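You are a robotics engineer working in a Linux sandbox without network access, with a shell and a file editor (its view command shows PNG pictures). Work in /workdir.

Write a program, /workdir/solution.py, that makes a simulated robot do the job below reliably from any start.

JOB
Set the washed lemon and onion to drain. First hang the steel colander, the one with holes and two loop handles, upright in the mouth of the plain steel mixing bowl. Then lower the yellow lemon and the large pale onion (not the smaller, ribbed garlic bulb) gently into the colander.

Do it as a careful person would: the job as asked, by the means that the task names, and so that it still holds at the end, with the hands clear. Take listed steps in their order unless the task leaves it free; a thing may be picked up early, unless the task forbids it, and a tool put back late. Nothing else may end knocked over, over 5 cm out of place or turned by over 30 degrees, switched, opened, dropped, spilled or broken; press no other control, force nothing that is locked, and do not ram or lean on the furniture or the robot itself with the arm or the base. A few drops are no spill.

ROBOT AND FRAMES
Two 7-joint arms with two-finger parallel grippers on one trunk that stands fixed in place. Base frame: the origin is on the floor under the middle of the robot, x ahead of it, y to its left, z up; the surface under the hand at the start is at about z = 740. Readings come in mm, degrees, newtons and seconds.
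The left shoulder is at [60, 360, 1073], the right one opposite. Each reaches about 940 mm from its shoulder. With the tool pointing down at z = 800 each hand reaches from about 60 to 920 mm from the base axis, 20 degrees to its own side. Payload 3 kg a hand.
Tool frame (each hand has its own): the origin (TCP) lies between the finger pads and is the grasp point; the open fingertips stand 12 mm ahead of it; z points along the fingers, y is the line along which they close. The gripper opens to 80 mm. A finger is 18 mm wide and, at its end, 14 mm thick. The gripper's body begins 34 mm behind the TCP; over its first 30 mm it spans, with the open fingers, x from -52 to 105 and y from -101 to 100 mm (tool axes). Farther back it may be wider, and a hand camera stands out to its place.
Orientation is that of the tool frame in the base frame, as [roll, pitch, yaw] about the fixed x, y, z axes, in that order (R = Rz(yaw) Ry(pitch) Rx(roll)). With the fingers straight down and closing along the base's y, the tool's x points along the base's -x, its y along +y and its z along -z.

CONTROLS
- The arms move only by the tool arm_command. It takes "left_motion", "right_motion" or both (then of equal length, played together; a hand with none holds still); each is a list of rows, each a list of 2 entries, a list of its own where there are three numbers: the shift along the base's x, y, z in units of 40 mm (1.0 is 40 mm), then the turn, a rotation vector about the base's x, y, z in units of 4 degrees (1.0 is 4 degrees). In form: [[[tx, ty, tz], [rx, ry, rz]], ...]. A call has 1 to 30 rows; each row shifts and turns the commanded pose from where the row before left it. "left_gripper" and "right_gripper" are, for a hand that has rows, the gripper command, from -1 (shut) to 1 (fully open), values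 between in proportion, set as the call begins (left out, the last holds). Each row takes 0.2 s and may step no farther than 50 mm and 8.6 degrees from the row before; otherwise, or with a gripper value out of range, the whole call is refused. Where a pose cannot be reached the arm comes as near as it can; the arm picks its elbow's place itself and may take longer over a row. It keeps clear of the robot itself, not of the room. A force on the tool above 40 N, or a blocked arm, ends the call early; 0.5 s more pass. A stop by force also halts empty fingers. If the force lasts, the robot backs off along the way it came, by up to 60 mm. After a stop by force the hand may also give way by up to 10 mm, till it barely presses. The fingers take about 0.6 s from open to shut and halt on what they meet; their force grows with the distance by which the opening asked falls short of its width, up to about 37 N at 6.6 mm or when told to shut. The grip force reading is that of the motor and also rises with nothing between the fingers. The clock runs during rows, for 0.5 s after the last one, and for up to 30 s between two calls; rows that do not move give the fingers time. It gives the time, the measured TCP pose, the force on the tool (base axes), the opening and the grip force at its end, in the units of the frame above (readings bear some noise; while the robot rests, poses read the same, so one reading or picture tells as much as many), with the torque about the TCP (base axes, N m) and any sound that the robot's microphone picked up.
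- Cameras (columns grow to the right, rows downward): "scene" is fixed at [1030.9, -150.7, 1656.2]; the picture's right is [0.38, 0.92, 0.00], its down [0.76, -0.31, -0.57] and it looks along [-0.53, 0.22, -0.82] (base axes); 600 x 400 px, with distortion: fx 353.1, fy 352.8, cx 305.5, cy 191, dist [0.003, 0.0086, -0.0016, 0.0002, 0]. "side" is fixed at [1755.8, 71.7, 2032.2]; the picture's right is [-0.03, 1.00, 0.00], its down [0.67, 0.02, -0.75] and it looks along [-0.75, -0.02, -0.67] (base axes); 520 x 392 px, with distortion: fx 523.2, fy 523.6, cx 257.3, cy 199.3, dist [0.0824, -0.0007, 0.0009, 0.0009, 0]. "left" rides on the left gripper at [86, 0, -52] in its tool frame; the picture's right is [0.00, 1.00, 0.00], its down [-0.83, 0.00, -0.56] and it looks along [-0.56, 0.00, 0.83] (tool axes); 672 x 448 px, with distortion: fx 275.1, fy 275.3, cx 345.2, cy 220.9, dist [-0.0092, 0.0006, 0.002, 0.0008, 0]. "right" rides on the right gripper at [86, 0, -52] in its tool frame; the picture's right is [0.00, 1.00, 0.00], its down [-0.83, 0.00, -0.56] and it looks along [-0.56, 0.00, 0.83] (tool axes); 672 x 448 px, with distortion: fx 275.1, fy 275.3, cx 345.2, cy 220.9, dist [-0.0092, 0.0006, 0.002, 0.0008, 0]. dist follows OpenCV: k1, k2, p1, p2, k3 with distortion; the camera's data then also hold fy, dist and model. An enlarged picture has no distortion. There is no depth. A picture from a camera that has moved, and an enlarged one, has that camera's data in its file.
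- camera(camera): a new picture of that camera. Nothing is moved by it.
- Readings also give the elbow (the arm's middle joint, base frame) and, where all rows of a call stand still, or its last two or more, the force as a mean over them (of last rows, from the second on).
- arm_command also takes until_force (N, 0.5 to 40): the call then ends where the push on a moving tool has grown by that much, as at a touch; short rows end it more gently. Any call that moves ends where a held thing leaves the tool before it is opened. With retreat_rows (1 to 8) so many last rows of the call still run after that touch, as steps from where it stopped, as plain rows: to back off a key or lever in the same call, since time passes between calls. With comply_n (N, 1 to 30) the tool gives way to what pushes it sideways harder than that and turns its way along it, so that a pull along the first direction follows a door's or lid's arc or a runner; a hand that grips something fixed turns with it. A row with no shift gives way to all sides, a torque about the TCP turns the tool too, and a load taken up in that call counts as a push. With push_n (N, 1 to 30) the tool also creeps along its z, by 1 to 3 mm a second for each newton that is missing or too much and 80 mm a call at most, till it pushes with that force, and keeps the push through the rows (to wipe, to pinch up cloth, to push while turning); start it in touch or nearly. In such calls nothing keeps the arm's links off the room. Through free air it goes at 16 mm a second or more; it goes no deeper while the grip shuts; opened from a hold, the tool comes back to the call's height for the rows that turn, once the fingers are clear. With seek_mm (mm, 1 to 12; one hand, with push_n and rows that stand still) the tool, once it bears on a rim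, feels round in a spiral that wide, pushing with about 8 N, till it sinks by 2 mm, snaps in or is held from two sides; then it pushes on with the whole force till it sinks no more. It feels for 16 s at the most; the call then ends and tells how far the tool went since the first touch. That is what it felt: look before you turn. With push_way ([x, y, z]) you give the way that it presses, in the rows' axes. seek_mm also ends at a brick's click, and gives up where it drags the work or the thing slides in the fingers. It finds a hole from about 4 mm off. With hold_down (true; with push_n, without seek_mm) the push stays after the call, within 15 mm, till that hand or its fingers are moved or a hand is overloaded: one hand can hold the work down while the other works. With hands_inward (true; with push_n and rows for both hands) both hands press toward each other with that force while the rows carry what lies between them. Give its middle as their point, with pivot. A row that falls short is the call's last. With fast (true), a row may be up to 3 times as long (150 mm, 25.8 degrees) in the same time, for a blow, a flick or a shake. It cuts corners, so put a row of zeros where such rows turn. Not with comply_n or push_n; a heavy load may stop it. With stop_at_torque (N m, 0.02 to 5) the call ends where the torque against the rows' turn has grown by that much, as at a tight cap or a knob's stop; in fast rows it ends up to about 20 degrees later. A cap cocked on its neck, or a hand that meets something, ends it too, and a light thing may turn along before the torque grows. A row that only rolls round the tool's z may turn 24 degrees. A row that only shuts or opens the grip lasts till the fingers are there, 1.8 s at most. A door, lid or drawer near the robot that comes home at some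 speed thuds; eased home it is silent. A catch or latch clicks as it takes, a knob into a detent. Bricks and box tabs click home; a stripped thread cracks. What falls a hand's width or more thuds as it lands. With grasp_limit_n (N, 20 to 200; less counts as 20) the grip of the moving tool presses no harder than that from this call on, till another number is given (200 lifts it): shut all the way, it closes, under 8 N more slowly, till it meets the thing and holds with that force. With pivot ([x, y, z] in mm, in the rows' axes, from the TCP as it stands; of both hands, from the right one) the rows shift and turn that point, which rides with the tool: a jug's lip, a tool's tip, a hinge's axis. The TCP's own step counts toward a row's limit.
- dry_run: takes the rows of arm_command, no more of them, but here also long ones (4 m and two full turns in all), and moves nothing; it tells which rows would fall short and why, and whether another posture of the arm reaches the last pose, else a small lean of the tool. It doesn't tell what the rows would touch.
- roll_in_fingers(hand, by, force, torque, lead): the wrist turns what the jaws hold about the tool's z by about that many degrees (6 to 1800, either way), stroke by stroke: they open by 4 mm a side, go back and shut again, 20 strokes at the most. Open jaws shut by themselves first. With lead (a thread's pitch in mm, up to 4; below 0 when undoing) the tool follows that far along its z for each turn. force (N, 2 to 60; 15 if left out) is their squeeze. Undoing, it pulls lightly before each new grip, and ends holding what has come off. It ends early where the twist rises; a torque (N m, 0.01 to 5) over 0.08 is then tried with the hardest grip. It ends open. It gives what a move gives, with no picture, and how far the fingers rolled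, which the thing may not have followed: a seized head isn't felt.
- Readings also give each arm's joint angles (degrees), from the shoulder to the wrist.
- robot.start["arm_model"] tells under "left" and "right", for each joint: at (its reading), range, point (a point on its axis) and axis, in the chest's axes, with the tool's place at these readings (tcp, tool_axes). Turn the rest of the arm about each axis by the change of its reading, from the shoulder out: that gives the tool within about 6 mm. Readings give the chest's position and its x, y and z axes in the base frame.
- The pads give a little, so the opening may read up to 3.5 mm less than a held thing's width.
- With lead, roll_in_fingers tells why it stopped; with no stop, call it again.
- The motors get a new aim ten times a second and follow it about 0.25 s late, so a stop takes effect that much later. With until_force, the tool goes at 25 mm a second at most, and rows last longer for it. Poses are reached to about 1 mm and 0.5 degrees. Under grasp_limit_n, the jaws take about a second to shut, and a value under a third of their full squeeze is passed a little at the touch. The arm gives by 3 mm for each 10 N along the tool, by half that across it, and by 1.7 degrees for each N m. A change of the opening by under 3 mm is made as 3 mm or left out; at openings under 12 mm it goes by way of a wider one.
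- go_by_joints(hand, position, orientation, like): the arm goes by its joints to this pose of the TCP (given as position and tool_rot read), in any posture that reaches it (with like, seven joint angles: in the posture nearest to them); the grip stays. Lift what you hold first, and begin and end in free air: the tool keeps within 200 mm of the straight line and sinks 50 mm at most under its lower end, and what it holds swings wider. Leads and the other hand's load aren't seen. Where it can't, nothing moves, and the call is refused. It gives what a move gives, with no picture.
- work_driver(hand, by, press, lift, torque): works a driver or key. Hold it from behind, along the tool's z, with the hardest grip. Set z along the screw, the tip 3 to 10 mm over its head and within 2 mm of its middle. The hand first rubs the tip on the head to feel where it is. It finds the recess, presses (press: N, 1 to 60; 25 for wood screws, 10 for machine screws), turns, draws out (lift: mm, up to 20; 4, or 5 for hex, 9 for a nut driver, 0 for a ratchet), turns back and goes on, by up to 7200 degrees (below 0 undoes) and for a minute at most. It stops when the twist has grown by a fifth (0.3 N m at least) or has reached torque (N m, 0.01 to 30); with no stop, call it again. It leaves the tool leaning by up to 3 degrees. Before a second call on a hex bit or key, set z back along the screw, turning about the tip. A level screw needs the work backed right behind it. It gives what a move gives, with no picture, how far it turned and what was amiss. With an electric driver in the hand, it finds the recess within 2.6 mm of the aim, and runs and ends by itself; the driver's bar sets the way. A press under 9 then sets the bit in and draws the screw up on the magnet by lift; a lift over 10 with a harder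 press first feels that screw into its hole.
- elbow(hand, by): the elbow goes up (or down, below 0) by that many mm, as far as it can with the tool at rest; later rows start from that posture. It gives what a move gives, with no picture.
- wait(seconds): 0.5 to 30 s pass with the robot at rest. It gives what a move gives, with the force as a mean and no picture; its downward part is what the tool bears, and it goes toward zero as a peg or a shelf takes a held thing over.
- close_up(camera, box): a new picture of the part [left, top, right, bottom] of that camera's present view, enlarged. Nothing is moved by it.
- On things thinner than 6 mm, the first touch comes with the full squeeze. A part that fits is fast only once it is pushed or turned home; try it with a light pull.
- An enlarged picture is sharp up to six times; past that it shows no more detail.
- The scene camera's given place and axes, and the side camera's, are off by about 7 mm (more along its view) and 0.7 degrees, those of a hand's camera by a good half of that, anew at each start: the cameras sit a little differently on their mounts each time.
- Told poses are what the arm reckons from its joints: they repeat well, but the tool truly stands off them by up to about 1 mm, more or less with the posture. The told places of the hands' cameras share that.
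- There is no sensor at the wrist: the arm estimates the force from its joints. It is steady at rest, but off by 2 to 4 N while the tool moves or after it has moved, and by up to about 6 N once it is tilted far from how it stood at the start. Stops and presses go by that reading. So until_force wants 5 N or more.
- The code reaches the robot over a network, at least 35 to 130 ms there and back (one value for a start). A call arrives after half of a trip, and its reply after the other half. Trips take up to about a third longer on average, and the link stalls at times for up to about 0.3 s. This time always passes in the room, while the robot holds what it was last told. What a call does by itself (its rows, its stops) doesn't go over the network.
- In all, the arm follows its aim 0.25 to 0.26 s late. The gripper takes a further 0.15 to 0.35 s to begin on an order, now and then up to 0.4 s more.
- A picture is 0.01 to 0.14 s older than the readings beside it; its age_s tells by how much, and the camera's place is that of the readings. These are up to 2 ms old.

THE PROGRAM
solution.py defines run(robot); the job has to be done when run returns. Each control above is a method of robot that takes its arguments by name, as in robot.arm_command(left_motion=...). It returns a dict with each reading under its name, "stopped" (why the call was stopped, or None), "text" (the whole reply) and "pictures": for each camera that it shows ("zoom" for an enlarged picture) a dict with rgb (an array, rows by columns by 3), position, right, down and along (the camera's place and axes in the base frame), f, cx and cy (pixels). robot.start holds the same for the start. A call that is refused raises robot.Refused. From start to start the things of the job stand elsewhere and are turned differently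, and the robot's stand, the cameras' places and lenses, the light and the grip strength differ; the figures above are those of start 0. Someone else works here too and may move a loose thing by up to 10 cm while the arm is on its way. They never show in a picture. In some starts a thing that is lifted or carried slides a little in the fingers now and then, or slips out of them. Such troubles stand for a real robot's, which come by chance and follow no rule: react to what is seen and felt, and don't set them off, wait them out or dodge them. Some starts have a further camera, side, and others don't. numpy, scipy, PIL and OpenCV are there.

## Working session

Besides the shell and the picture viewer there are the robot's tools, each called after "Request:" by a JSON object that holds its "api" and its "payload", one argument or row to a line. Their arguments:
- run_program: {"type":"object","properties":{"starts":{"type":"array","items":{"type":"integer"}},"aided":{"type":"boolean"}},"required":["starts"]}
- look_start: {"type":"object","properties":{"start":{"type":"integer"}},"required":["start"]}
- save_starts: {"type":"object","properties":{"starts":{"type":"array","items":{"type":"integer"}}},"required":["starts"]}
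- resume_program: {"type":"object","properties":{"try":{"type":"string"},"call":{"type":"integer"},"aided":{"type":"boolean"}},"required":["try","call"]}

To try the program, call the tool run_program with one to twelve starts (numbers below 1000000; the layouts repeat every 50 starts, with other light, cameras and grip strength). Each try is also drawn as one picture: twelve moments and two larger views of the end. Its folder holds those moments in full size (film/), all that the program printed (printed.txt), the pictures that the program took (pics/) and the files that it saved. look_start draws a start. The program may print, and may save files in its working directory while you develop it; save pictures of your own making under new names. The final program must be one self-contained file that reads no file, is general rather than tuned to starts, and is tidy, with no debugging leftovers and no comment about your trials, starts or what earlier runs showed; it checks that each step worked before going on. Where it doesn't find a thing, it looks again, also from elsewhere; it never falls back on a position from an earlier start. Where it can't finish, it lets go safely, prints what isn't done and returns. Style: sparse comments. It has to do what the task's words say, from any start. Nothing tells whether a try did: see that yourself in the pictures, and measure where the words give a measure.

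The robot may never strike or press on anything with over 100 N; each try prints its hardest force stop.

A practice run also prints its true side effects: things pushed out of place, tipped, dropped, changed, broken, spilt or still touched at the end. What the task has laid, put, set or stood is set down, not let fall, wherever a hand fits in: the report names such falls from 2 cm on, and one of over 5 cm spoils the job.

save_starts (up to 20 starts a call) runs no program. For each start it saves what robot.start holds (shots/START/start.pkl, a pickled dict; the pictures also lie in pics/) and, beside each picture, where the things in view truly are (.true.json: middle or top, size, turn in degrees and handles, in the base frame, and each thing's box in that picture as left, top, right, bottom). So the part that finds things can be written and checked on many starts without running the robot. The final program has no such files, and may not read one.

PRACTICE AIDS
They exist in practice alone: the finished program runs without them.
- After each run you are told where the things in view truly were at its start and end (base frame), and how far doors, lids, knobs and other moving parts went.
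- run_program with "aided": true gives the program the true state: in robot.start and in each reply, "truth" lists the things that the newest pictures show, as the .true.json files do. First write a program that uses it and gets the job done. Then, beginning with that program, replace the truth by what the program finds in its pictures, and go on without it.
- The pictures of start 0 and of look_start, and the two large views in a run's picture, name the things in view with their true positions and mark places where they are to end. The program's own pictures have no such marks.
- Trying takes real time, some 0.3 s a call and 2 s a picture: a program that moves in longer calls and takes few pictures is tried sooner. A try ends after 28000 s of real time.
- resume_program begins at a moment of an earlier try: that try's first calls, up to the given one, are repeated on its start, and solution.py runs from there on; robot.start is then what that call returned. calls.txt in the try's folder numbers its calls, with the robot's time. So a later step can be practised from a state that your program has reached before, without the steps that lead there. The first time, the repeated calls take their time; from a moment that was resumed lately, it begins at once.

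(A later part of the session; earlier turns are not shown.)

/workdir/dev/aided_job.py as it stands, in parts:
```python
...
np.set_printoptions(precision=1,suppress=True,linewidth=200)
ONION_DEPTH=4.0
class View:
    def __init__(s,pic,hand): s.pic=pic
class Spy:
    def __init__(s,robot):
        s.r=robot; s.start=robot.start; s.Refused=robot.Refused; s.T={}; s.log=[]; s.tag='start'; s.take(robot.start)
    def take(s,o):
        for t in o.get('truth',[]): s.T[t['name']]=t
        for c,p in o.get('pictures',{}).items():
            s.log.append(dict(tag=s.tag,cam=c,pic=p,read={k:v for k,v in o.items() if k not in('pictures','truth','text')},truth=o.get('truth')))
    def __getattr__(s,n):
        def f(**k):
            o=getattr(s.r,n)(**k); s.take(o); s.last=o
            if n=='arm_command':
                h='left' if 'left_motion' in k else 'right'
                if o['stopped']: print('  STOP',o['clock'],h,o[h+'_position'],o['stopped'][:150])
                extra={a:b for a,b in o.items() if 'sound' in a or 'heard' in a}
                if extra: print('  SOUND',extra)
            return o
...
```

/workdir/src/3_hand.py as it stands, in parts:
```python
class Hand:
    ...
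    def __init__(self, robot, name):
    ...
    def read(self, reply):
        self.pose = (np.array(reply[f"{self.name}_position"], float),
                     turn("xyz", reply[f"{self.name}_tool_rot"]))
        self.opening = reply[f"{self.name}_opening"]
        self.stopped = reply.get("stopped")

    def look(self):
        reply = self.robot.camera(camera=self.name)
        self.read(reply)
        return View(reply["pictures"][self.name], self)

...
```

```bash
cd /workdir/runs; d=$(ls -d *_start1 | tail -1); cut -c1-250 $d/printed.txt
```

```text
Traceback (most recent call last):
  File "solution.py", line 409, in run
    try: job(r)
         ~~~^^^
  File "solution.py", line 417, in job
    h.move(camera_pose(np.array([480,y,TABLE]),0,-20,520)); see(h,'survey')
                                                            ~~~^^^^^^^^^^^^
  File "solution.py", line 414, in see
    r.tag=tag; h.look()
               ~~~~~~^^
  File "solution.py", line 148, in look
    self.read(reply)
    ~~~~~~~~~^^^^^^^
  File "solution.py", line 141, in read
    self.pose = (np.array(reply[f"{self.name}_position"], float),
                          ~~~~~^^^^^^^^^^^^^^^^^^^^^^^^^
KeyError: 'left_position'
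```

```bash
cd /workdir; python3 - <<'E'
s=open('src/3_hand.py').read()
s=s.replace('''        reply = self.robot.camera(camera=self.name)
        self.read(reply)
        return View(reply["pictures"][self.name], self)''','''        return View(self.robot.camera(camera=self.name)["pictures"][self.name], self.camera_shift, self.opening)''')
open('src/3_hand.py','w').write(s)
s=open('dev/aided_job.py').read()
s=s.replace("def __init__(s,pic,hand)","def __init__(s,pic,*a)")
s=s.replace("s.tag='start'; s.take","s.tag='start'; s.last={}; s.take").replace("s.take(o); s.last=o","s.take(o)")
s=s.replace("        for t in o.get('truth',[])","        s.last.update({k:v for k,v in o.items() if k not in('pictures','truth','text')})\n        for t in o.get('truth',[])")
s=s.replace("read={k:v for k,v in o.items() if k not in('pictures','truth','text')}","read=dict(s.last)")
open('dev/aided_job.py','w').write(s)
E
cat src/1_head.py src/3_hand.py src/4_plan.py dev/aided_job.py > solution.py
```

```text
(no output)
```

Request:
{"api": "run_program", "payload": {
  "starts": [1],
  "aided": true
}}

```text
start 1: the program ran to its end; ended at 132 s after 99 calls; force stops 0; side effects: none; picture: runs/009_start1/film.png
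truly, at the start (base frame, mm): colander middle [570.0, 200.0, 796.0], turned 90.0 degrees; mixing bowl top [522.0, -141.0, 744.0], turned 0.0 degrees; lemon middle [830.0, -80.0, 768.0], turned -3.0 degrees; onion middle [803.0, -180.0, 779.0], turned 126.0 degrees; steel mixing bowl middle [522.0, -141.0, 795.0], turned 0.0 degrees; tomato middle [732.0, -424.0, 788.0]; mushroom middle [837.0, -434.0, 782.0], turned 37.0 degrees; wooden spoon middle [840.0, -326.0, 747.0], turned 0.0 degrees; tomato middle [738.0, -520.0, 788.0]; cherry tomato middle [850.0, -470.0, 776.0], turned 30.0 degrees; piece of mozzarella middle [773.0, 409.0, 754.0], turned 114.0 degrees
truly, at the end (base frame, mm): colander middle [522.0, -141.0, 808.0], turned 87.0 degrees; mixing bowl top [522.0, -141.0, 744.0], turned 1.0 degrees; lemon middle [536.0, -169.0, 801.0], turned -134.0 degrees; onion middle [518.0, -109.0, 810.0], turned 131.0 degrees; steel mixing bowl middle [522.0, -141.0, 795.0], turned 1.0 degrees
truly, parts that move: dial turns from 0 (shut) to 355 (open) degrees: 0 at the start, 0 to 0 on the way, 0 at the end
0], 88.0, 4)]
lemonleft right 88.6 [ 530.8 -163.9  950. ] open 62.0 F [-1.0, -1.6, -3.6] [('lem', [536.0, -172.0, 799.0], -132.0, 29), ('col', [522.0, -141.0, 808.0], 87.0, 4)]
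lemonin right 91.2 [ 499.6 -141.2 1087.6] open 80.0 F [-0.7, -2.0, -2.9] [('lem', [536.0, -172.0, 799.0], -132.0, 29), ('oni', [803.0, -180.0, 779.0], 126.0, 0), ('col', [522.0, -141.0, 808.0], 87.0, 4), ('ste', [522.0, -141.0, 795.0], 0.0, 0)]
lemonin left 91.2 [ 577.1  174.3 1186.8] open 80.0 F [-2.6, 1.4, 0.3] []
plans 592 0.655208094
   grasp (np.float64(110.0), array([-35.7, -13. ,   0. ]), np.float64(51.20562763681548)) 80 dir 126.0 stretch 684.988409838727
onionapp120 right 98.7 [ 776.4 -108.8  871.4] open 80.0 F [-1.8, -0.9, -0.7] [('oni', [803.0, -180.0, 779.0], 126.0, 0)]
onionapp55 right 100.1 [ 789.9 -146.8  820.2] open 80.0 F [-3.6, -0.3, -2.3] [('oni', [803.0, -180.0, 779.0], 126.0, 0)]
onionapp0 right 102.9 [ 802.1 -178.6  777.7] open 80.0 F [-0.4, -1.9, -1.5] [('oni', [803.0, -180.0, 779.0], 126.0, 0)]
   depth [-1.  -0.4  3.9]
onionshut right 105.0 [ 802.1 -178.2  777.9] open 71.6 F [-0.9, -1.8, -1.6] [('oni', [803.0, -180.0, 779.0], 126.0, 0)]
onionup right 109.2 [ 793.7 -154.7  930.9] open 71.2 F [-2.4, -1.8, -4.5] [('oni', [794.0, -154.0, 931.0], 129.0, 2)]
onionwatch left 109.2 [ 577.1  174.3 1186.8] open 80.0 F [-2.1, 0.4, -0.3] [('col', [522.0, -141.0, 808.0], 87.0, 4)]
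onionwatchover left 113.5 [ 577.1  174.3 1186.8] open 80.0 F [-0.7, 0.1, -0.5] [('col', [522.0, -141.0, 808.0], 87.0, 4), ('oni', [523.0, -89.0, 937.0], 112.0, 40)]
onionover right 113.5 [522.5 -93.  936. ] open 70.8 F [-1.1, -2.4, -4.4] []
oniontouch right 121.3 [522.3 -92.9 826.5] open 70.8 F [-1.1, -1.0, 0.2] [('oni', [522.0, -90.0, 827.0], 113.0, 41), ('col', [522.0, -138.0, 809.0], 87.0, 5), ('ste', [522.0, -139.0, 796.0], 1.0, 2)]
   touch at -8.102256588915452
onionopen right 123.8 [522.3 -93.2 827. ] open 80.0 F [-0.8, 0.6, -0.2] [('oni', [518.0, -109.0, 810.0], 131.0, 59), ('col', [522.0, -141.0, 808.0], 87.0, 3)]
onionleft right 127.6 [522.4 -92.4 950.9] open 80.0 F [0.4, -2.1, -2.5] [('oni', [518.0, -109.0, 810.0], 131.0, 59), ('col', [522.0, -141.0, 808.0], 87.0, 3)]
onionin right 131.4 [ 501.7 -141.5 1087.2] open 80.0 F [0.0, -0.4, -1.6] [('lem', [536.0, -169.0, 801.0], -134.0, 38), ('oni', [518.0, -109.0, 810.0], 131.0, 59), ('col', [522.0, -141.0, 808.0], 87.0, 3), ('ste', [522.0, -141.0, 795.0], 1.0, 0)]
onionin left 131.4 [ 577.1  174.3 1186.8] open 80.0 F [-0.4, 1.4, -1.1] []
```

```bash
cd /workdir/runs; d=$(ls -d *_start1 | tail -1); cut -c1-250 $d/printed.txt | sed 's/\.0,/,/g; s/\.0\]/]/g'
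```

```text
survey left 1.8 [ 550.8  229.8 1173.7] open 80.0 F [-0.7, 0.9, -1.6] []
survey right 3.6 [ 550.5 -219.5 1174.2] open 80.0 F [0.6, -0.2, -1.8] []
survey2 right 5.6 [ 705.7 -189.7 1123.5] open 80.0 F [-0.9, -1.7, -0.6] []
watch right 10.0 [ 577.5 -455.7 1202.2] open 80.0 F [0.1, 0.3, -2.4] []
colapp130 left 14.7 [443.5 199.8 967.1] open 36.2 F [-0.2, -0.5, -0.6] [('col', [570, 200, 796], 90, 0)]
colapp36 left 16.4 [463.2 200.1 874.9] open 36.2 F [-2.8, 0.6, 0.1] [('col', [570, 200, 796], 90, 0)]
colapp0 left 18.6 [470.4 199.4 840.3] open 36.2 F [0, -0.3, 0] [('col', [570, 200, 796], 90, 0)]
pinched left 20.6 [470.4 199.9 840.2] open 2.8 F [0.4, -1.3, 0.4] [('col', [569, 200, 796], 90, 0)]
collift left 22.4 [470.3 200.2 864. ] open 2.8 F [-1.9, -0.7, -3.8] [('col', [569, 200, 820], 90, 0)]
colup left 24.6 [469.3 200.  975. ] open 2.8 F [-2.4, 1.8, -6.8] [('col', [568, 200, 931], 90, 0)]
watchup right 24.6 [ 577.5 -455.7 1202.2] open 80.0 F [-0.2, -1, -3.3] [('ste', [522, -141, 795], 0, 0)]
watchover right 28.6 [ 577.5 -455.7 1202.2] open 80.0 F [0.1, -0.9, -2.3] [('col', [521, -142, 931], 88, 0), ('ste', [522, -141, 795], 0, 0)]
over left 28.6 [ 422.7 -137.3  974.7] open 2.8 F [-0.6, 1.6, -3.1] []
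watchlow right 31.6 [ 577.5 -455.7 1202.2] open 80.0 F [0.5, 0.2, -2.4] [('col', [521, -142, 847], 88, 0), ('ste', [522, -141, 795], 0, 0)]
  STOP 35.4 left [422.5, -137.3, 864.9] stopped in row 16 (left hand): the force on the tool changed by as much as was asked; the commanded pose now lies on the row's line, as far along as t
watchtouch right 35.4 [ 577.5 -455.7 1202.2] open 80.0 F [0.5, 0.1, -2.1] [('col', [521, -141, 820], 88, 0), ('ste', [522, -141, 795], 0, 0)]
   touch at 18.399999999999977
watchopen right 37.5 [ 577.5 -455.7 1202.2] open 80.0 F [0.6, 0, -2.4] [('col', [522, -141, 808], 88, 4), ('ste', [522, -141, 795], 0, 0)]
hung left 41.3 [ 411.8 -136.8  999.8] open 25.6 F [-1.7, 1.5, -1.6] [('col', [522, -141, 808], 88, 4), ('ste', [522, -141, 795], 0, 0)]
hung right 41.3 [ 577.5 -455.7 1202.2] open 80.0 F [0.4, -1.1, -2.1] []
hungwatch left 44.8 [ 577.1  174.3 1186.8] open 80.0 F [-2.3, -1.2, -0.4] []
hungtop right 49.2 [ 482.  -140.3 1118.7] open 80.0 F [-2.5, 0.4, -1.5] []
solution.py:311: RuntimeWarning: invalid value encountered in arccos
  lean = np.degrees(np.arccos(-rotation[2, 2]))
plans 59 0.18683399300000003
   grasp (np.float64(165.95932301929145), array([-20.5, -26.1,   0. ]), np.float64(100.87800584343154)) 75.4 dir -3.0 stretch 694.3536659490196
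lemonapp120 right 57.5 [774.8 -36.7 869.8] open 75.0 F [-0.7, -1.1, -0.4] [('lem', [830, -80, 768], -3, 0)]
lemonapp55 right 58.9 [803.2 -58.8 815.7] open 75.0 F [-1.9, 0.6, -1] [('lem', [830, -80, 768], -3, 0)]
lemonapp0 right 62.0 [826.9 -77.9 770. ] open 75.0 F [0.2, -0.7, -2.2] [('lem', [830, -80, 768], -3, 0)]
   depth [2.  0.6 3.7]
lemonshut right 64.0 [827.  -78.  769.8] open 53.4 F [0.9, -0.6, -2.1] [('lem', [830, -80, 768], -4, 0)]
lemonup right 68.2 [809.8 -64.  929.1] open 52.0 F [-0.6, -1.4, -2.8] [('lem', [814, -67, 928], -7, 2)]
lemonwatch left 68.2 [ 577.1  174.3 1186.8] open 80.0 F [-0.7, 0.7, 0] [('col', [522, -141, 808], 88, 4)]
lemonwatchover left 74.5 [ 577.1  174.3 1186.8] open 80.0 F [-1.2, 1.6, 0.5] [('col', [522, -141, 808], 88, 4), ('lem', [529, -173, 930], -131, 38)]
lemonover right 74.5 [ 532.1 -171.3  933.5] open 52.0 F [-0.7, 0.9, -3.1] []
  STOP 82.8 right [532.5, -171.2, 806.1] stopped in row 25 (right hand): the force on the tool changed by as much as was asked; the commanded pose now lies on the row's line, as far along as 
lemontouch right 82.8 [ 532.5 -171.2  806.1] open 52.0 F [-1.4, 0.1, -1.5] [('lem', [529, -173, 803], -132, 37), ('col', [522, -141, 808], 88, 3), ('ste', [522, -141, 795], 0, 0)]
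   touch at -8.358300204986563
lemonopen right 84.8 [ 532.5 -171.3  806. ] open 62.0 F [-1.5, -0.6, -0.6] [('lem', [536, -172, 799], -132, 29), ('col', [522, -141, 808], 88, 4)]
lemonleft right 88.6 [ 530.8 -163.9  950. ] open 62.0 F [-1, -1.6, -3.6] [('lem', [536, -172, 799], -132, 29), ('col', [522, -141, 808], 87, 4)]
lemonin right 91.2 [ 499.6 -141.2 1087.6] open 80.0 F [-0.7, -2, -2.9] [('lem', [536, -172, 799], -132, 29), ('oni', [803, -180, 779], 126, 0), ('col', [522, -141, 808], 87, 4), ('ste', [522, -141, 795], 0, 0)]
lemonin left 91.2 [ 577.1  174.3 1186.8] open 80.0 F [-2.6, 1.4, 0.3] []
plans 592 0.655208094
   grasp (np.float64(110.0), array([-35.7, -13. ,   0. ]), np.float64(51.20562763681548)) 80 dir 126.0 stretch 684.988409838727
onionapp120 right 98.7 [ 776.4 -108.8  871.4] open 80.0 F [-1.8, -0.9, -0.7] [('oni', [803, -180, 779], 126, 0)]
onionapp55 right 100.1 [ 789.9 -146.8  820.2] open 80.0 F [-3.6, -0.3, -2.3] [('oni', [803, -180, 779], 126, 0)]
onionapp0 right 102.9 [ 802.1 -178.6  777.7] open 80.0 F [-0.4, -1.9, -1.5] [('oni', [803, -180, 779], 126, 0)]
   depth [-1.  -0.4  3.9]
onionshut right 105.0 [ 802.1 -178.2  777.9] open 71.6 F [-0.9, -1.8, -1.6] [('oni', [803, -180, 779], 126, 0)]
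onionup right 109.2 [ 793.7 -154.7  930.9] open 71.2 F [-2.4, -1.8, -4.5] [('oni', [794, -154, 931], 129, 2)]
onionwatch left 109.2 [ 577.1  174.3 1186.8] open 80.0 F [-2.1, 0.4, -0.3] [('col', [522, -141, 808], 87, 4)]
onionwatchover left 113.5 [ 577.1  174.3 1186.8] open 80.0 F [-0.7, 0.1, -0.5] [('col', [522, -141, 808], 87, 4), ('oni', [523, -89, 937], 112, 40)]
onionover right 113.5 [522.5 -93.  936. ] open 70.8 F [-1.1, -2.4, -4.4] []
oniontouch right 121.3 [522.3 -92.9 826.5] open 70.8 F [-1.1, -1, 0.2] [('oni', [522, -90, 827], 113, 41), ('col', [522, -138, 809], 87, 5), ('ste', [522, -139, 796], 1, 2)]
   touch at -8.102256588915452
onionopen right 123.8 [522.3 -93.2 827. ] open 80.0 F [-0.8, 0.6, -0.2] [('oni', [518, -109, 810], 131, 59), ('col', [522, -141, 808], 87, 3)]
onionleft right 127.6 [522.4 -92.4 950.9] open 80.0 F [0.4, -2.1, -2.5] [('oni', [518, -109, 810], 131, 59), ('col', [522, -141, 808], 87, 3)]
onionin right 131.4 [ 501.7 -141.5 1087.2] open 80.0 F [0, -0.4, -1.6] [('lem', [536, -169, 801], -134, 38), ('oni', [518, -109, 810], 131, 59), ('col', [522, -141, 808], 87, 3), ('ste', [522, -141, 795], 1, 0)]
onionin left 131.4 [ 577.1  174.3 1186.8] open 80.0 F [-0.4, 1.4, -1.1] []
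```

View /workdir/runs/009_start1/film.png

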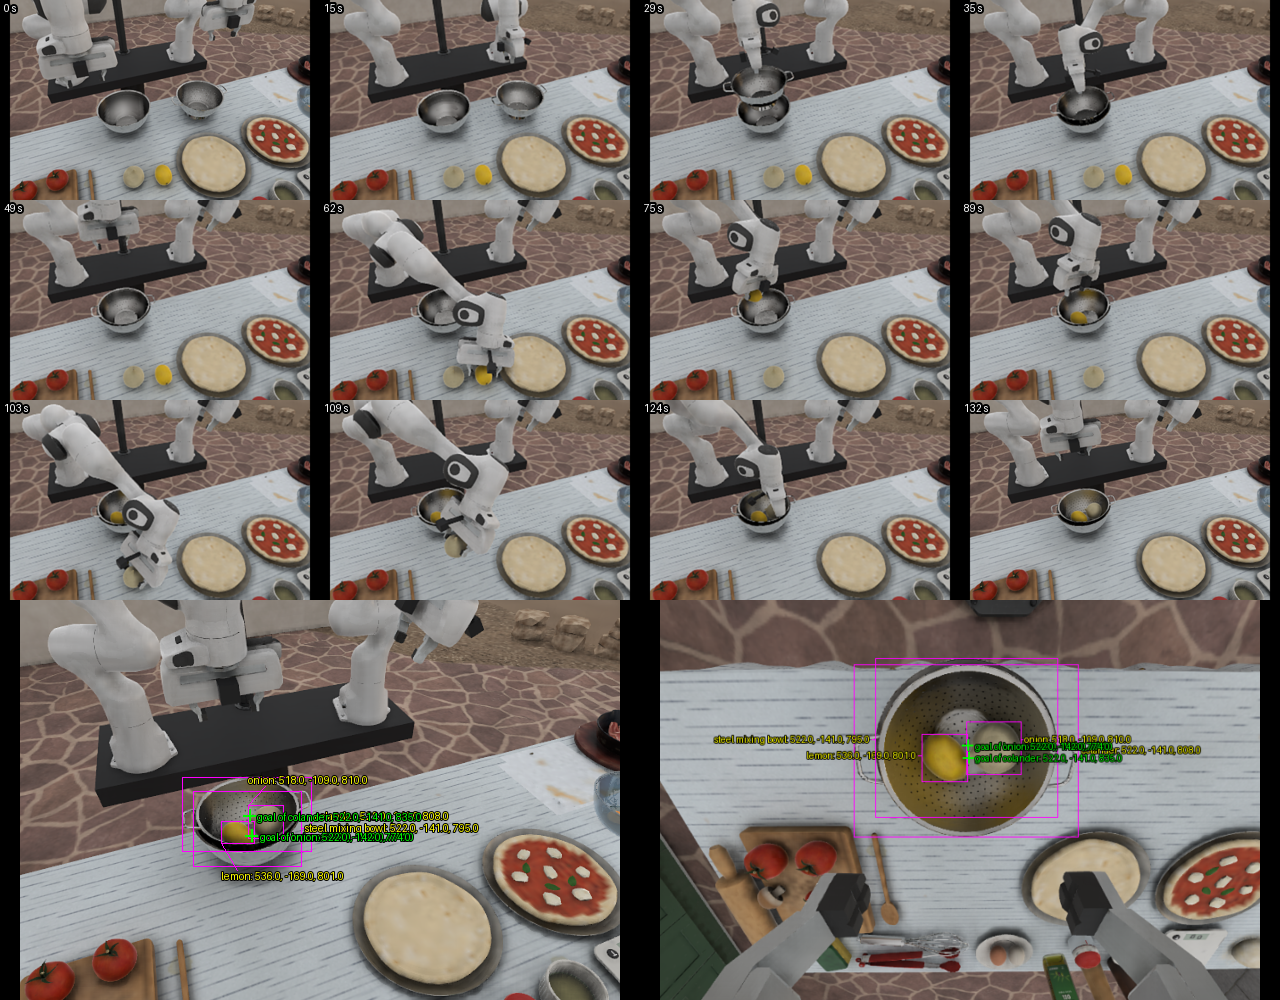

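```bash
cd /workdir; sed -i 's/np.degrees(np.arccos(-rotation\[2, 2\]))/np.linalg.norm(swing(-rotation[:, 2]))/' src/4_plan.py
python3 - <<'E'
s=open('dev/aided_job.py').read()
s=s.replace("ONION_DEPTH=4.0","ONION_DEPTH=4.0\n_F=open('dev.txt','w')\n_print=print\ndef print(*a): _print(*a,file=_F,flush=True)")
open('dev/aided_job.py','w').write(s)
E
cat src/1_head.py src/3_hand.py src/4_plan.py dev/aided_job.py > solution.py
```

```text
(no output)
```

Request:
{"api": "run_program", "payload": {
  "starts": [2,4,6,8,10,13,15,21,22,26],
  "aided": true
}}

```text
start 2: the program ran to its end; ended at 124 s after 99 calls; force stops 0; side effects: lemon broken; onion was let fall 2 cm into its place; picture: runs/010_start2/film.png
truly, at the start (base frame, mm): colander middle [470.0, 200.0, 796.0], turned 90.0 degrees; mixing bowl top [457.0, -225.0, 744.0], turned -174.0 degrees; lemon middle [771.0, -250.0, 768.0], turned -171.0 degrees; onion middle [644.0, -218.0, 779.0], turned 63.0 degrees; tomato middle [632.0, -424.0, 788.0]; steel mixing bowl middle [457.0, -225.0, 795.0], turned -174.0 degrees; mushroom middle [737.0, -434.0, 782.0], turned 37.0 degrees; tomato middle [638.0, -520.0, 788.0]; piece of mozzarella middle [720.0, 359.0, 754.0], turned 71.0 degrees; piece of mozzarella middle [673.0, 409.0, 754.0], turned 114.0 degrees; cherry tomato middle [750.0, -470.0, 776.0], turned 30.0 degrees; basil leaf middle [704.0, 391.0, 752.0], turned 140.0 degrees; wooden spoon middle [740.0, -326.0, 747.0], turned 0.0 degrees; plain pizza base middle [740.0, 120.0, 750.0], turned 80.0 degrees; pizza pan middle [740.0, 120.0, 747.0], turned 0.0 degrees; wooden board middle [740.0, -475.0, 751.0], turned 0.0 degrees
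truly, at the end (base frame, mm): colander middle [457.0, -225.0, 808.0], turned 79.0 degrees; mixing bowl top [457.0, -225.0, 744.0], turned -174.0 degrees; lemon middle [450.0, -258.0, 799.0], turned -179.0 degrees; onion middle [473.0, -207.0, 810.0], turned 61.0 degrees; steel mixing bowl middle [457.0, -225.0, 795.0], turned -174.0 degrees; tomato middle [632.0, -424.0, 788.0]

start 4: the program ran to its end; ended at 134 s after 101 calls; force stops 0; side effects: onion was let fall 3 cm into its place; picture: runs/010_start4/film.png
truly, at the start (base frame, mm): colander middle [520.0, 200.0, 796.0], turned 90.0 degrees; mixing bowl top [504.0, -224.0, 744.0], turned -99.0 degrees; lemon middle [860.0, -184.0, 768.0], turned 62.0 degrees; onion middle [711.0, -179.0, 779.0], turned -111.0 degrees; steel mixing bowl middle [504.0, -224.0, 795.0], turned -99.0 degrees; tomato middle [682.0, -424.0, 788.0]; mushroom middle [787.0, -434.0, 782.0], turned 37.0 degrees; wooden spoon middle [790.0, -326.0, 747.0], turned 0.0 degrees; tomato middle [688.0, -520.0, 788.0]; cherry tomato middle [800.0, -470.0, 776.0], turned 30.0 degrees; piece of mozzarella middle [770.0, 359.0, 754.0], turned 71.0 degrees; wooden board middle [790.0, -475.0, 751.0], turned 0.0 degrees; piece of mozzarella middle [723.0, 409.0, 754.0], turned 114.0 degrees; basil leaf middle [754.0, 391.0, 752.0], turned 140.0 degrees; plain pizza base middle [790.0, 120.0, 750.0], turned 80.0 degrees; pizza pan middle [790.0, 120.0, 747.0], turned 0.0 degrees
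truly, at the end (base frame, mm): colander middle [504.0, -224.0, 808.0], turned 82.0 degrees; mixing bowl top [503.0, -224.0, 744.0], turned -99.0 degrees; lemon middle [509.0, -262.0, 800.0], turned 18.0 degrees; onion middle [521.0, -206.0, 810.0], turned -148.0 degrees; steel mixing bowl middle [503.0, -224.0, 795.0], turned -99.0 degrees; tomato middle [682.0, -424.0, 788.0]
truly, parts that move: dial turns from 0 (shut) to 355 (open) degrees: 0 at the start, 0 to 0 on the way, 0 at the end

start 6: the program ran to its end; ended at 121 s after 99 calls; force stops 0; side effects: onion was let fall 2 cm into its place; picture: runs/010_start6/film.png
truly, at the start (base frame, mm): colander middle [509.0, 163.0, 796.0], turned 84.0 degrees; mixing bowl top [590.0, -120.0, 744.0], turned 0.0 degrees; lemon middle [797.0, -143.0, 768.0], turned -136.0 degrees; onion middle [632.0, -333.0, 779.0], turned 174.0 degrees; tomato middle [732.0, -424.0, 788.0]; steel mixing bowl middle [590.0, -120.0, 795.0], turned 0.0 degrees; tomato middle [738.0, -520.0, 788.0]; mushroom middle [837.0, -434.0, 782.0], turned 37.0 degrees; wooden spoon middle [840.0, -326.0, 747.0], turned 0.0 degrees; cherry tomato middle [850.0, -470.0, 776.0], turned 30.0 degrees; plain pizza base middle [840.0, 120.0, 750.0], turned 80.0 degrees; wooden board middle [840.0, -475.0, 751.0], turned 0.0 degrees; pizza pan middle [840.0, 120.0, 747.0], turned 0.0 degrees; mushroom middle [838.0, -550.0, 781.0], turned 38.0 degrees; piece of mozzarella middle [820.0, 359.0, 754.0], turned 71.0 degrees; piece of mozzarella middle [773.0, 409.0, 754.0], turned 114.0 degrees
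truly, at the end (base frame, mm): colander middle [591.0, -121.0, 808.0], turned 80.0 degrees; mixing bowl top [591.0, -121.0, 744.0], turned 0.0 degrees; lemon middle [593.0, -154.0, 800.0], turned -151.0 degrees; onion middle [617.0, -103.0, 809.0], turned -159.0 degrees; steel mixing bowl middle [591.0, -121.0, 795.0], turned 0.0 degrees

start 8: the program ran to its end; ended at 138 s after 102 calls; force stops 0; side effects: none; picture: runs/010_start8/film.png
truly, at the start (base frame, mm): colander middle [570.0, 150.0, 796.0], turned 90.0 degrees; mixing bowl top [528.0, -342.0, 744.0], turned 80.0 degrees; lemon middle [930.0, -224.0, 768.0], turned -180.0 degrees; onion middle [759.0, -289.0, 779.0], turned -150.0 degrees; steel mixing bowl middle [528.0, -342.0, 795.0], turned 80.0 degrees; piece of mozzarella middle [773.0, 359.0, 754.0], turned 114.0 degrees; tomato middle [732.0, -474.0, 788.0]; piece of mozzarella middle [820.0, 309.0, 754.0], turned 71.0 degrees; basil leaf middle [804.0, 341.0, 752.0], turned 140.0 degrees; plain pizza base middle [840.0, 70.0, 750.0], turned 80.0 degrees; pizza pan middle [840.0, 70.0, 747.0], turned 0.0 degrees; piece of mozzarella middle [834.0, 377.0, 754.0], turned 160.0 degrees; piece of mozzarella middle [794.0, 425.0, 754.0], turned 167.0 degrees; margherita pizza middle [840.0, 375.0, 750.0], turned 40.0 degrees; basil leaf middle [864.0, 355.0, 752.0], turned 50.0 degrees; pizza pan middle [840.0, 375.0, 747.0], turned 0.0 degrees
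truly, at the end (base frame, mm): colander middle [528.0, -342.0, 808.0], turned 80.0 degrees; mixing bowl top [528.0, -342.0, 744.0], turned 80.0 degrees; lemon middle [502.0, -365.0, 801.0], turned 136.0 degrees; onion middle [559.0, -355.0, 800.0], turned 170.0 degrees; steel mixing bowl middle [528.0, -342.0, 795.0], turned 80.0 degrees; tomato middle [732.0, -474.0, 788.0]; tomato middle [738.0, -570.0, 788.0]

start 10: the program ran to its end; ended at 128 s after 101 calls; force stops 0; side effects: onion was let fall 2 cm into its place; picture: runs/010_start10/film.png
truly, at the start (base frame, mm): colander middle [520.0, 150.0, 796.0], turned 90.0 degrees; mixing bowl top [478.0, -134.0, 744.0], turned 6.0 degrees; lemon middle [658.0, -162.0, 768.0], turned 72.0 degrees; onion middle [581.0, -351.0, 779.0], turned 150.0 degrees; steel mixing bowl middle [478.0, -134.0, 795.0], turned 6.0 degrees
truly, at the end (base frame, mm): colander middle [478.0, -133.0, 808.0], turned 86.0 degrees; mixing bowl top [478.0, -134.0, 744.0], turned 7.0 degrees; lemon middle [497.0, -163.0, 800.0], turned 50.0 degrees; onion middle [477.0, -109.0, 808.0], turned -166.0 degrees; steel mixing bowl middle [478.0, -134.0, 795.0], turned 7.0 degrees
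truly, parts that move: dial turns from 0 (shut) to 355 (open) degrees: 0 at the start, 0 to 0 on the way, 0 at the end

start 13: the program crashed; ended at 78 s after 283 calls; force stops 0; side effects: lemon is still touched; picture: runs/010_start13/film.png
truly, at the start (base frame, mm): colander middle [520.0, 250.0, 796.0], turned 90.0 degrees; mixing bowl top [481.0, -215.0, 744.0], turned -77.0 degrees; lemon middle [556.0, 6.0, 768.0], turned 103.0 degrees; onion middle [816.0, -188.0, 779.0], turned 50.0 degrees; steel mixing bowl middle [481.0, -215.0, 795.0], turned -77.0 degrees; tomato middle [682.0, -374.0, 788.0]; piece of mozzarella middle [770.0, 409.0, 754.0], turned 71.0 degrees; piece of mozzarella middle [723.0, 459.0, 754.0], turned 114.0 degrees; basil leaf middle [754.0, 441.0, 752.0], turned 140.0 degrees; plain pizza base middle [790.0, 170.0, 750.0], turned 80.0 degrees; pizza pan middle [790.0, 170.0, 747.0], turned 0.0 degrees
truly, at the end (base frame, mm): colander middle [422.0, 241.0, 796.0], turned 87.0 degrees; mixing bowl top [481.0, -215.0, 744.0], turned -77.0 degrees; lemon middle [557.0, 6.0, 929.0], turned 103.0 degrees; onion middle [816.0, -188.0, 779.0], turned 50.0 degrees; steel mixing bowl middle [481.0, -215.0, 795.0], turned -77.0 degrees; plain pizza base middle [790.0, 170.0, 750.0], turned 80.0 degrees; pizza pan middle [790.0, 170.0, 747.0], turned 0.0 degrees; wooden spoon middle [790.0, -276.0, 747.0], turned 0.0 degrees; tomato middle [682.0, -374.0, 788.0]
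Traceback (most recent call last):
  File "solution.py", line 411, in run
    try: job(r)
         ~~~^^^
  File "solution.py", line 472, in job
    put=next(p for p in plan_releases(Rh,col,kind,held,w,other) if Rh.reaches(at_height(p,935),p))
StopIteration

start 15: the program ran to its end; ended at 125 s after 100 calls; force stops 0; side effects: none; picture: runs/010_start15/film.png
truly, at the start (base frame, mm): colander middle [468.0, 313.0, 796.0], turned 176.0 degrees; mixing bowl top [540.0, -120.0, 744.0], turned 0.0 degrees; lemon middle [755.0, -78.0, 768.0], turned 166.0 degrees; onion middle [864.0, -216.0, 779.0], turned -22.0 degrees; steel mixing bowl middle [540.0, -120.0, 795.0], turned 0.0 degrees; tomato middle [682.0, -424.0, 788.0]; piece of mozzarella middle [723.0, 409.0, 754.0], turned 114.0 degrees; wooden spoon middle [790.0, -326.0, 747.0], turned 0.0 degrees; piece of mozzarella middle [770.0, 359.0, 754.0], turned 71.0 degrees; basil leaf middle [754.0, 391.0, 752.0], turned 140.0 degrees; mushroom middle [787.0, -434.0, 782.0], turned 37.0 degrees; piece of mozzarella middle [744.0, 475.0, 754.0], turned 167.0 degrees; piece of mozzarella middle [784.0, 427.0, 754.0], turned 160.0 degrees
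truly, at the end (base frame, mm): colander middle [531.0, -119.0, 808.0], turned -180.0 degrees; mixing bowl top [531.0, -119.0, 744.0], turned 0.0 degrees; lemon middle [560.0, -124.0, 799.0], turned -115.0 degrees; onion middle [505.0, -83.0, 802.0], turned 61.0 degrees; steel mixing bowl middle [531.0, -119.0, 795.0], turned 0.0 degrees
truly, parts that move: dial turns from 0 (shut) to 355 (open) degrees: 0 at the start, 0 to 0 on the way, 0 at the end

start 21: the program ran to its end; ended at 136 s after 111 calls; force stops 0; side effects: none; picture: runs/010_start21/film.png
truly, at the start (base frame, mm): colander middle [485.0, 407.0, 796.0], turned 84.0 degrees; lemon middle [725.0, -54.0, 768.0], turned 8.0 degrees; onion middle [881.0, -68.0, 779.0], turned -15.0 degrees; steel mixing bowl middle [467.0, -165.0, 795.0], turned -72.0 degrees; tomato middle [682.0, -374.0, 788.0]; wooden spoon middle [790.0, -276.0, 747.0], turned 0.0 degrees
truly, at the end (base frame, mm): colander middle [467.0, -165.0, 808.0], turned 62.0 degrees; mixing bowl top [467.0, -165.0, 744.0], turned -72.0 degrees; lemon middle [460.0, -198.0, 800.0], turned -6.0 degrees; onion middle [485.0, -140.0, 811.0], turned -145.0 degrees; steel mixing bowl middle [467.0, -165.0, 795.0], turned -72.0 degrees; tomato middle [682.0, -374.0, 788.0]
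truly, parts that move: dial turns from 0 (shut) to 355 (open) degrees: 0 at the start, 0 to 0 on the way, 0 at the end

start 22: the program ran to its end; ended at 128 s after 99 calls; force stops 0; side effects: none; picture: runs/010_start22/film.png
truly, at the start (base frame, mm): colander middle [469.0, 233.0, 796.0], turned -4.0 degrees; mixing bowl top [471.0, -139.0, 744.0], turned -110.0 degrees; lemon middle [861.0, -89.0, 768.0], turned 75.0 degrees; onion middle [840.0, -200.0, 779.0], turned -25.0 degrees; steel mixing bowl middle [471.0, -139.0, 795.0], turned -110.0 degrees
truly, at the end (base frame, mm): colander middle [472.0, -142.0, 808.0], turned 0.0 degrees; lemon middle [435.0, -144.0, 799.0], turned 99.0 degrees; onion middle [494.0, -140.0, 811.0], turned -117.0 degrees; steel mixing bowl middle [472.0, -142.0, 795.0], turned -109.0 degrees
truly, parts that move: dial turns from 0 (shut) to 355 (open) degrees: 0 at the start, 0 to 0 on the way, 0 at the end

start 26: the program ran to its end; ended at 131 s after 100 calls; force stops 0; side effects: none; picture: runs/010_start26/film.png
truly, at the start (base frame, mm): colander middle [491.0, 65.0, 796.0], turned 180.0 degrees; mixing bowl top [459.0, -186.0, 744.0], turned -95.0 degrees; lemon middle [873.0, -142.0, 768.0], turned -68.0 degrees; onion middle [860.0, -287.0, 779.0], turned -7.0 degrees; tomato middle [682.0, -474.0, 788.0]; steel mixing bowl middle [459.0, -186.0, 795.0], turned -95.0 degrees; tomato middle [688.0, -570.0, 788.0]; mushroom middle [787.0, -484.0, 782.0], turned 37.0 degrees; wooden spoon middle [790.0, -376.0, 747.0], turned 0.0 degrees; cherry tomato middle [800.0, -520.0, 776.0], turned 30.0 degrees; wooden board middle [790.0, -525.0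, 751.0], turned 0.0 degrees; mushroom middle [788.0, -600.0, 781.0], turned 38.0 degrees
truly, at the end (base frame, mm): colander middle [457.0, -167.0, 808.0], turned -177.0 degrees; lemon middle [426.0, -166.0, 802.0], turned -118.0 degrees; onion middle [482.0, -171.0, 810.0], turned -100.0 degrees; steel mixing bowl middle [457.0, -167.0, 795.0], turned -96.0 degrees
truly, parts that move: dial turns from 0 (shut) to 355 (open) degrees: 0 at the start, 0 to 0 on the way, 0 at the end
```

```bash
cd /workdir/runs; f(){ cut -c1-230 | sed 's/\.0,/,/g; s/\.0\]/]/g; s/np.float64//g; s/stopped in row.*//; s/ F \[[^]]*\]//'; }; echo == 2; grep -E "grasp|lemon(app0|shut|up|over|touch|open|left)|onion(app0|shut|touch|open)|STOP|touch at|SOUND" 010_start2/dev.txt | f; for s in 4 26; do echo == $s; grep -E "watch(touch|open)|^hung l|lemon(touch|open|left)|onion(touch|open|left)|touch at|SOUND" 010_start$s/dev.txt | f; done; echo; for s in 2 4 6 8 10 13 15 21 22 26; do python3 - <<E
import pickle
L=pickle.load(open('010_start$s/log.pkl','rb'))
o=[]
for e in L:
    if e['tag'] in('pinched','lemonshut','lemonup','lemonover','onionshut','onionup','onionover'):
        h=e['cam']; o.append((e['tag'],e['read'][h+'_opening'],e['read'][h+'_finger_force']))
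print($s,' '.join(f'{a}:{b}/{c}' for a,b,c in o))
E
done; grep -h LOST 010*/dev.txt
```

```text
== 2
  STOP 36.6 left [359.9, -206.2, 865.1] 
   touch at 18.600000000000023
   grasp ((10.0), array([ 0., -0.,  0.]), (43.78794642030553)) 74.2 dir -171.0 stretch 638.752808242339
lemonapp0 right 60.2 [ 770.8 -251.2  769. ] open 74.1 [('lem', [771, -250, 768], -171, 0)]
lemonshut right 62.2 [ 770.7 -251.3  769.1] open 48.9 [('lem', [771, -252, 768], -171, 0)]
lemonup right 66.4 [ 771.3 -250.9  930.6] open 48.9 [('lem', [772, -251, 930], -171, 0)]
lemonover right 70.9 [ 456.4 -259.6  935. ] open 48.6 []
lemontouch right 79.0 [ 456.6 -259.3  804.8] open 48.6 [('lem', [457, -260, 804], -165, 19), ('col', [457, -225, 808], 79, 2), ('ste', [457, -225, 795], -174, 0)]
   touch at -9.339141598070796
lemonopen right 80.8 [ 456.6 -259.3  804.8] open 57.7 [('lem', [453, -260, 800], -167, 19), ('col', [457, -225, 808], 79, 2)]
lemonleft right 84.6 [ 457.5 -251.1  950.9] open 57.7 [('lem', [449, -255, 799], -167, 28), ('col', [457, -225, 808], 79, 2)]
   grasp ((59.99999999999999), array([-32.9,  19. ,   0. ]), (1.1713131813238817)) 80 dir 63.0 stretch 626.9088523353684
onionapp0 right 97.0 [ 646.1 -218.1  778. ] open 79.8 [('oni', [644, -218, 779], 63, 0)]
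onionshut right 99.1 [ 645.8 -217.9  778.1] open 72.8 [('oni', [645, -219, 779], 63, 0)]
  STOP 114.7 right [470.5, -179.1, 830.1] 
oniontouch right 114.7 [ 470.5 -179.1  830.1] open 72.8 [('oni', [470, -180, 830], 79, 38), ('col', [457, -225, 808], 79, 0), ('ste', [457, -225, 795], -174, 0)]
   touch at -4.2607371540771055
onionopen right 116.7 [ 470.6 -179.1  830.2] open 80.1 [('oni', [472, -207, 810], 65, 72), ('col', [457, -225, 808], 79, 0)]
== 4
watchtouch right 39.2 [ 560.2 -539.  1202.7] open 79.9 [('col', [504, -224, 821], 82, 0), ('ste', [504, -224, 795], -99, 0)]
   touch at 18.100000000000023
watchopen right 41.4 [ 560.2 -539.  1202.7] open 79.9 [('col', [503, -224, 808], 82, 4), ('ste', [503, -224, 796], -99, 1)]
hung left 45.5 [ 396.5 -210.1  999.5] open 25.7 [('col', [504, -224, 808], 82, 5), ('ste', [503, -224, 795], -99, 0)]
lemontouch right 85.7 [ 512.8 -255.6  804.8] open 53.3 [('lem', [513, -257, 803], 37, 29), ('col', [504, -224, 808], 82, 3), ('ste', [503, -224, 795], -99, 0)]
   touch at -10.833595058206242
lemonopen right 87.7 [ 513.  -256.1  805. ] open 62.4 [('lem', [508, -259, 799], 34, 25), ('col', [504, -224, 808], 82, 3)]
lemonleft right 91.7 [ 511.9 -247.7  949.2] open 62.2 [('lem', [505, -259, 799], 33, 24), ('col', [504, -224, 808], 82, 3)]
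oniontouch right 124.3 [ 517.8 -175.8  835.5] open 72.2 [('oni', [516, -178, 835], -118, 38), ('col', [504, -224, 808], 82, 3), ('ste', [503, -224, 795], -99, 0)]
   touch at 0.2803556713298576
onionopen right 126.5 [ 517.8 -175.8  835.6] open 79.9 [('oni', [521, -206, 810], -148, 71), ('col', [504, -224, 808], 82, 3)]
onionleft right 130.3 [ 517.6 -175.6  950.2] open 79.9 [('oni', [521, -206, 810], -148, 71), ('col', [504, -224, 808], 82, 3)]
== 26
watchtouch right 34.7 [ 514.9 -502.  1203.1] open 79.9 [('col', [461, -185, 815], -180, 0), ('ste', [459, -183, 797], -95, 3)]
   touch at 11.899999999999977
watchopen right 36.8 [ 514.9 -502.  1203.1] open 79.9 [('col', [461, -175, 814], -180, 1), ('ste', [458, -174, 798], -95, 4)]
hung left 40.6 [459.2 -77.3 999.5] open 25.7 [('col', [457, -166, 808], -180, 6), ('ste', [457, -167, 795], -96, 0)]
lemontouch right 80.7 [ 422.8 -164.2  805.3] open 52.5 [('lem', [422, -166, 803], -123, 34), ('col', [457, -167, 808], -178, 3), ('ste', [457, -167, 795], -96, 0)]
   touch at -9.631147088414878
lemonopen right 82.8 [ 422.7 -164.2  804.8] open 61.4 [('lem', [424, -166, 799], -120, 38), ('col', [457, -167, 808], -177, 3)]
lemonleft right 86.7 [ 430.8 -162.4  950.6] open 61.4 [('lem', [424, -165, 799], -119, 37), ('col', [457, -167, 808], -177, 3)]
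oniontouch right 122.9 [ 506.1 -154.3  828.4] open 72.3 [('oni', [503, -155, 827], -107, 37), ('col', [457, -167, 808], -177, 2), ('ste', [457, -167, 795], -96, 0)]
   touch at -6.388696079754027
onionopen right 125.0 [ 506.2 -154.4  828.5] open 79.9 [('oni', [481, -169, 810], -97, 68), ('col', [457, -167, 808], -177, 3)]
onionleft right 128.7 [ 506.3 -154.2  950.2] open 79.9 [('oni', [482, -171, 810], -100, 67), ('col', [457, -167, 808], -177, 3)]

2 pinched:2.6/37.8 lemonshut:48.9/34.1 lemonup:48.9/33.9 lemonover:48.6/34.1 onionshut:72.8/38.0 onionup:72.8/38.7 onionover:72.8/37.4
4 pinched:2.6/30.4 lemonshut:53.3/29.8 lemonup:53.3/29.9 lemonover:53.3/29.4 onionshut:72.2/30.1 onionup:72.2/30.2 onionover:72.2/30.5
6 pinched:2.6/22.6 lemonshut:53.8/21.4 lemonup:53.8/21.6 lemonover:53.8/21.2 onionshut:73.1/21.8 onionup:73.1/21.9 onionover:73.1/21.3
8 pinched:2.7/27.8 lemonshut:53.0/27.6 lemonup:52.9/28.1 lemonover:52.9/27.5 onionshut:71.8/28.2 onionup:71.8/27.9 onionover:71.8/27.8
10 pinched:2.7/38.1 lemonshut:50.4/32.8 lemonup:50.4/33.4 lemonover:50.4/33.0 onionshut:71.2/37.7 onionup:71.2/38.4 onionover:71.2/38.0
13 pinched:2.6/23.3 lemonshut:53.5/23.0 lemonup:53.5/22.5
15 pinched:2.7/32.9 lemonshut:53.4/33.0 lemonup:53.4/32.1 lemonover:53.4/32.5 onionshut:72.1/32.8 onionup:72.1/32.4 onionover:72.1/32.6
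21 pinched:3.0/19.6 lemonshut:54.1/19.7 lemonup:54.1/20.2 lemonover:54.1/19.4 onionshut:71.7/20.2 onionup:71.7/20.4 onionover:71.7/20.3
22 pinched:2.7/37.1 lemonshut:55.4/31.7 lemonup:55.4/32.5 lemonover:55.4/31.9 onionshut:72.4/37.4 onionup:72.4/37.0 onionover:72.4/36.8
26 pinched:2.6/30.1 lemonshut:52.5/29.8 lemonup:52.5/28.9 lemonover:52.5/29.1 onionshut:72.3/30.3 onionup:72.3/30.1 onionover:72.3/30.0
```

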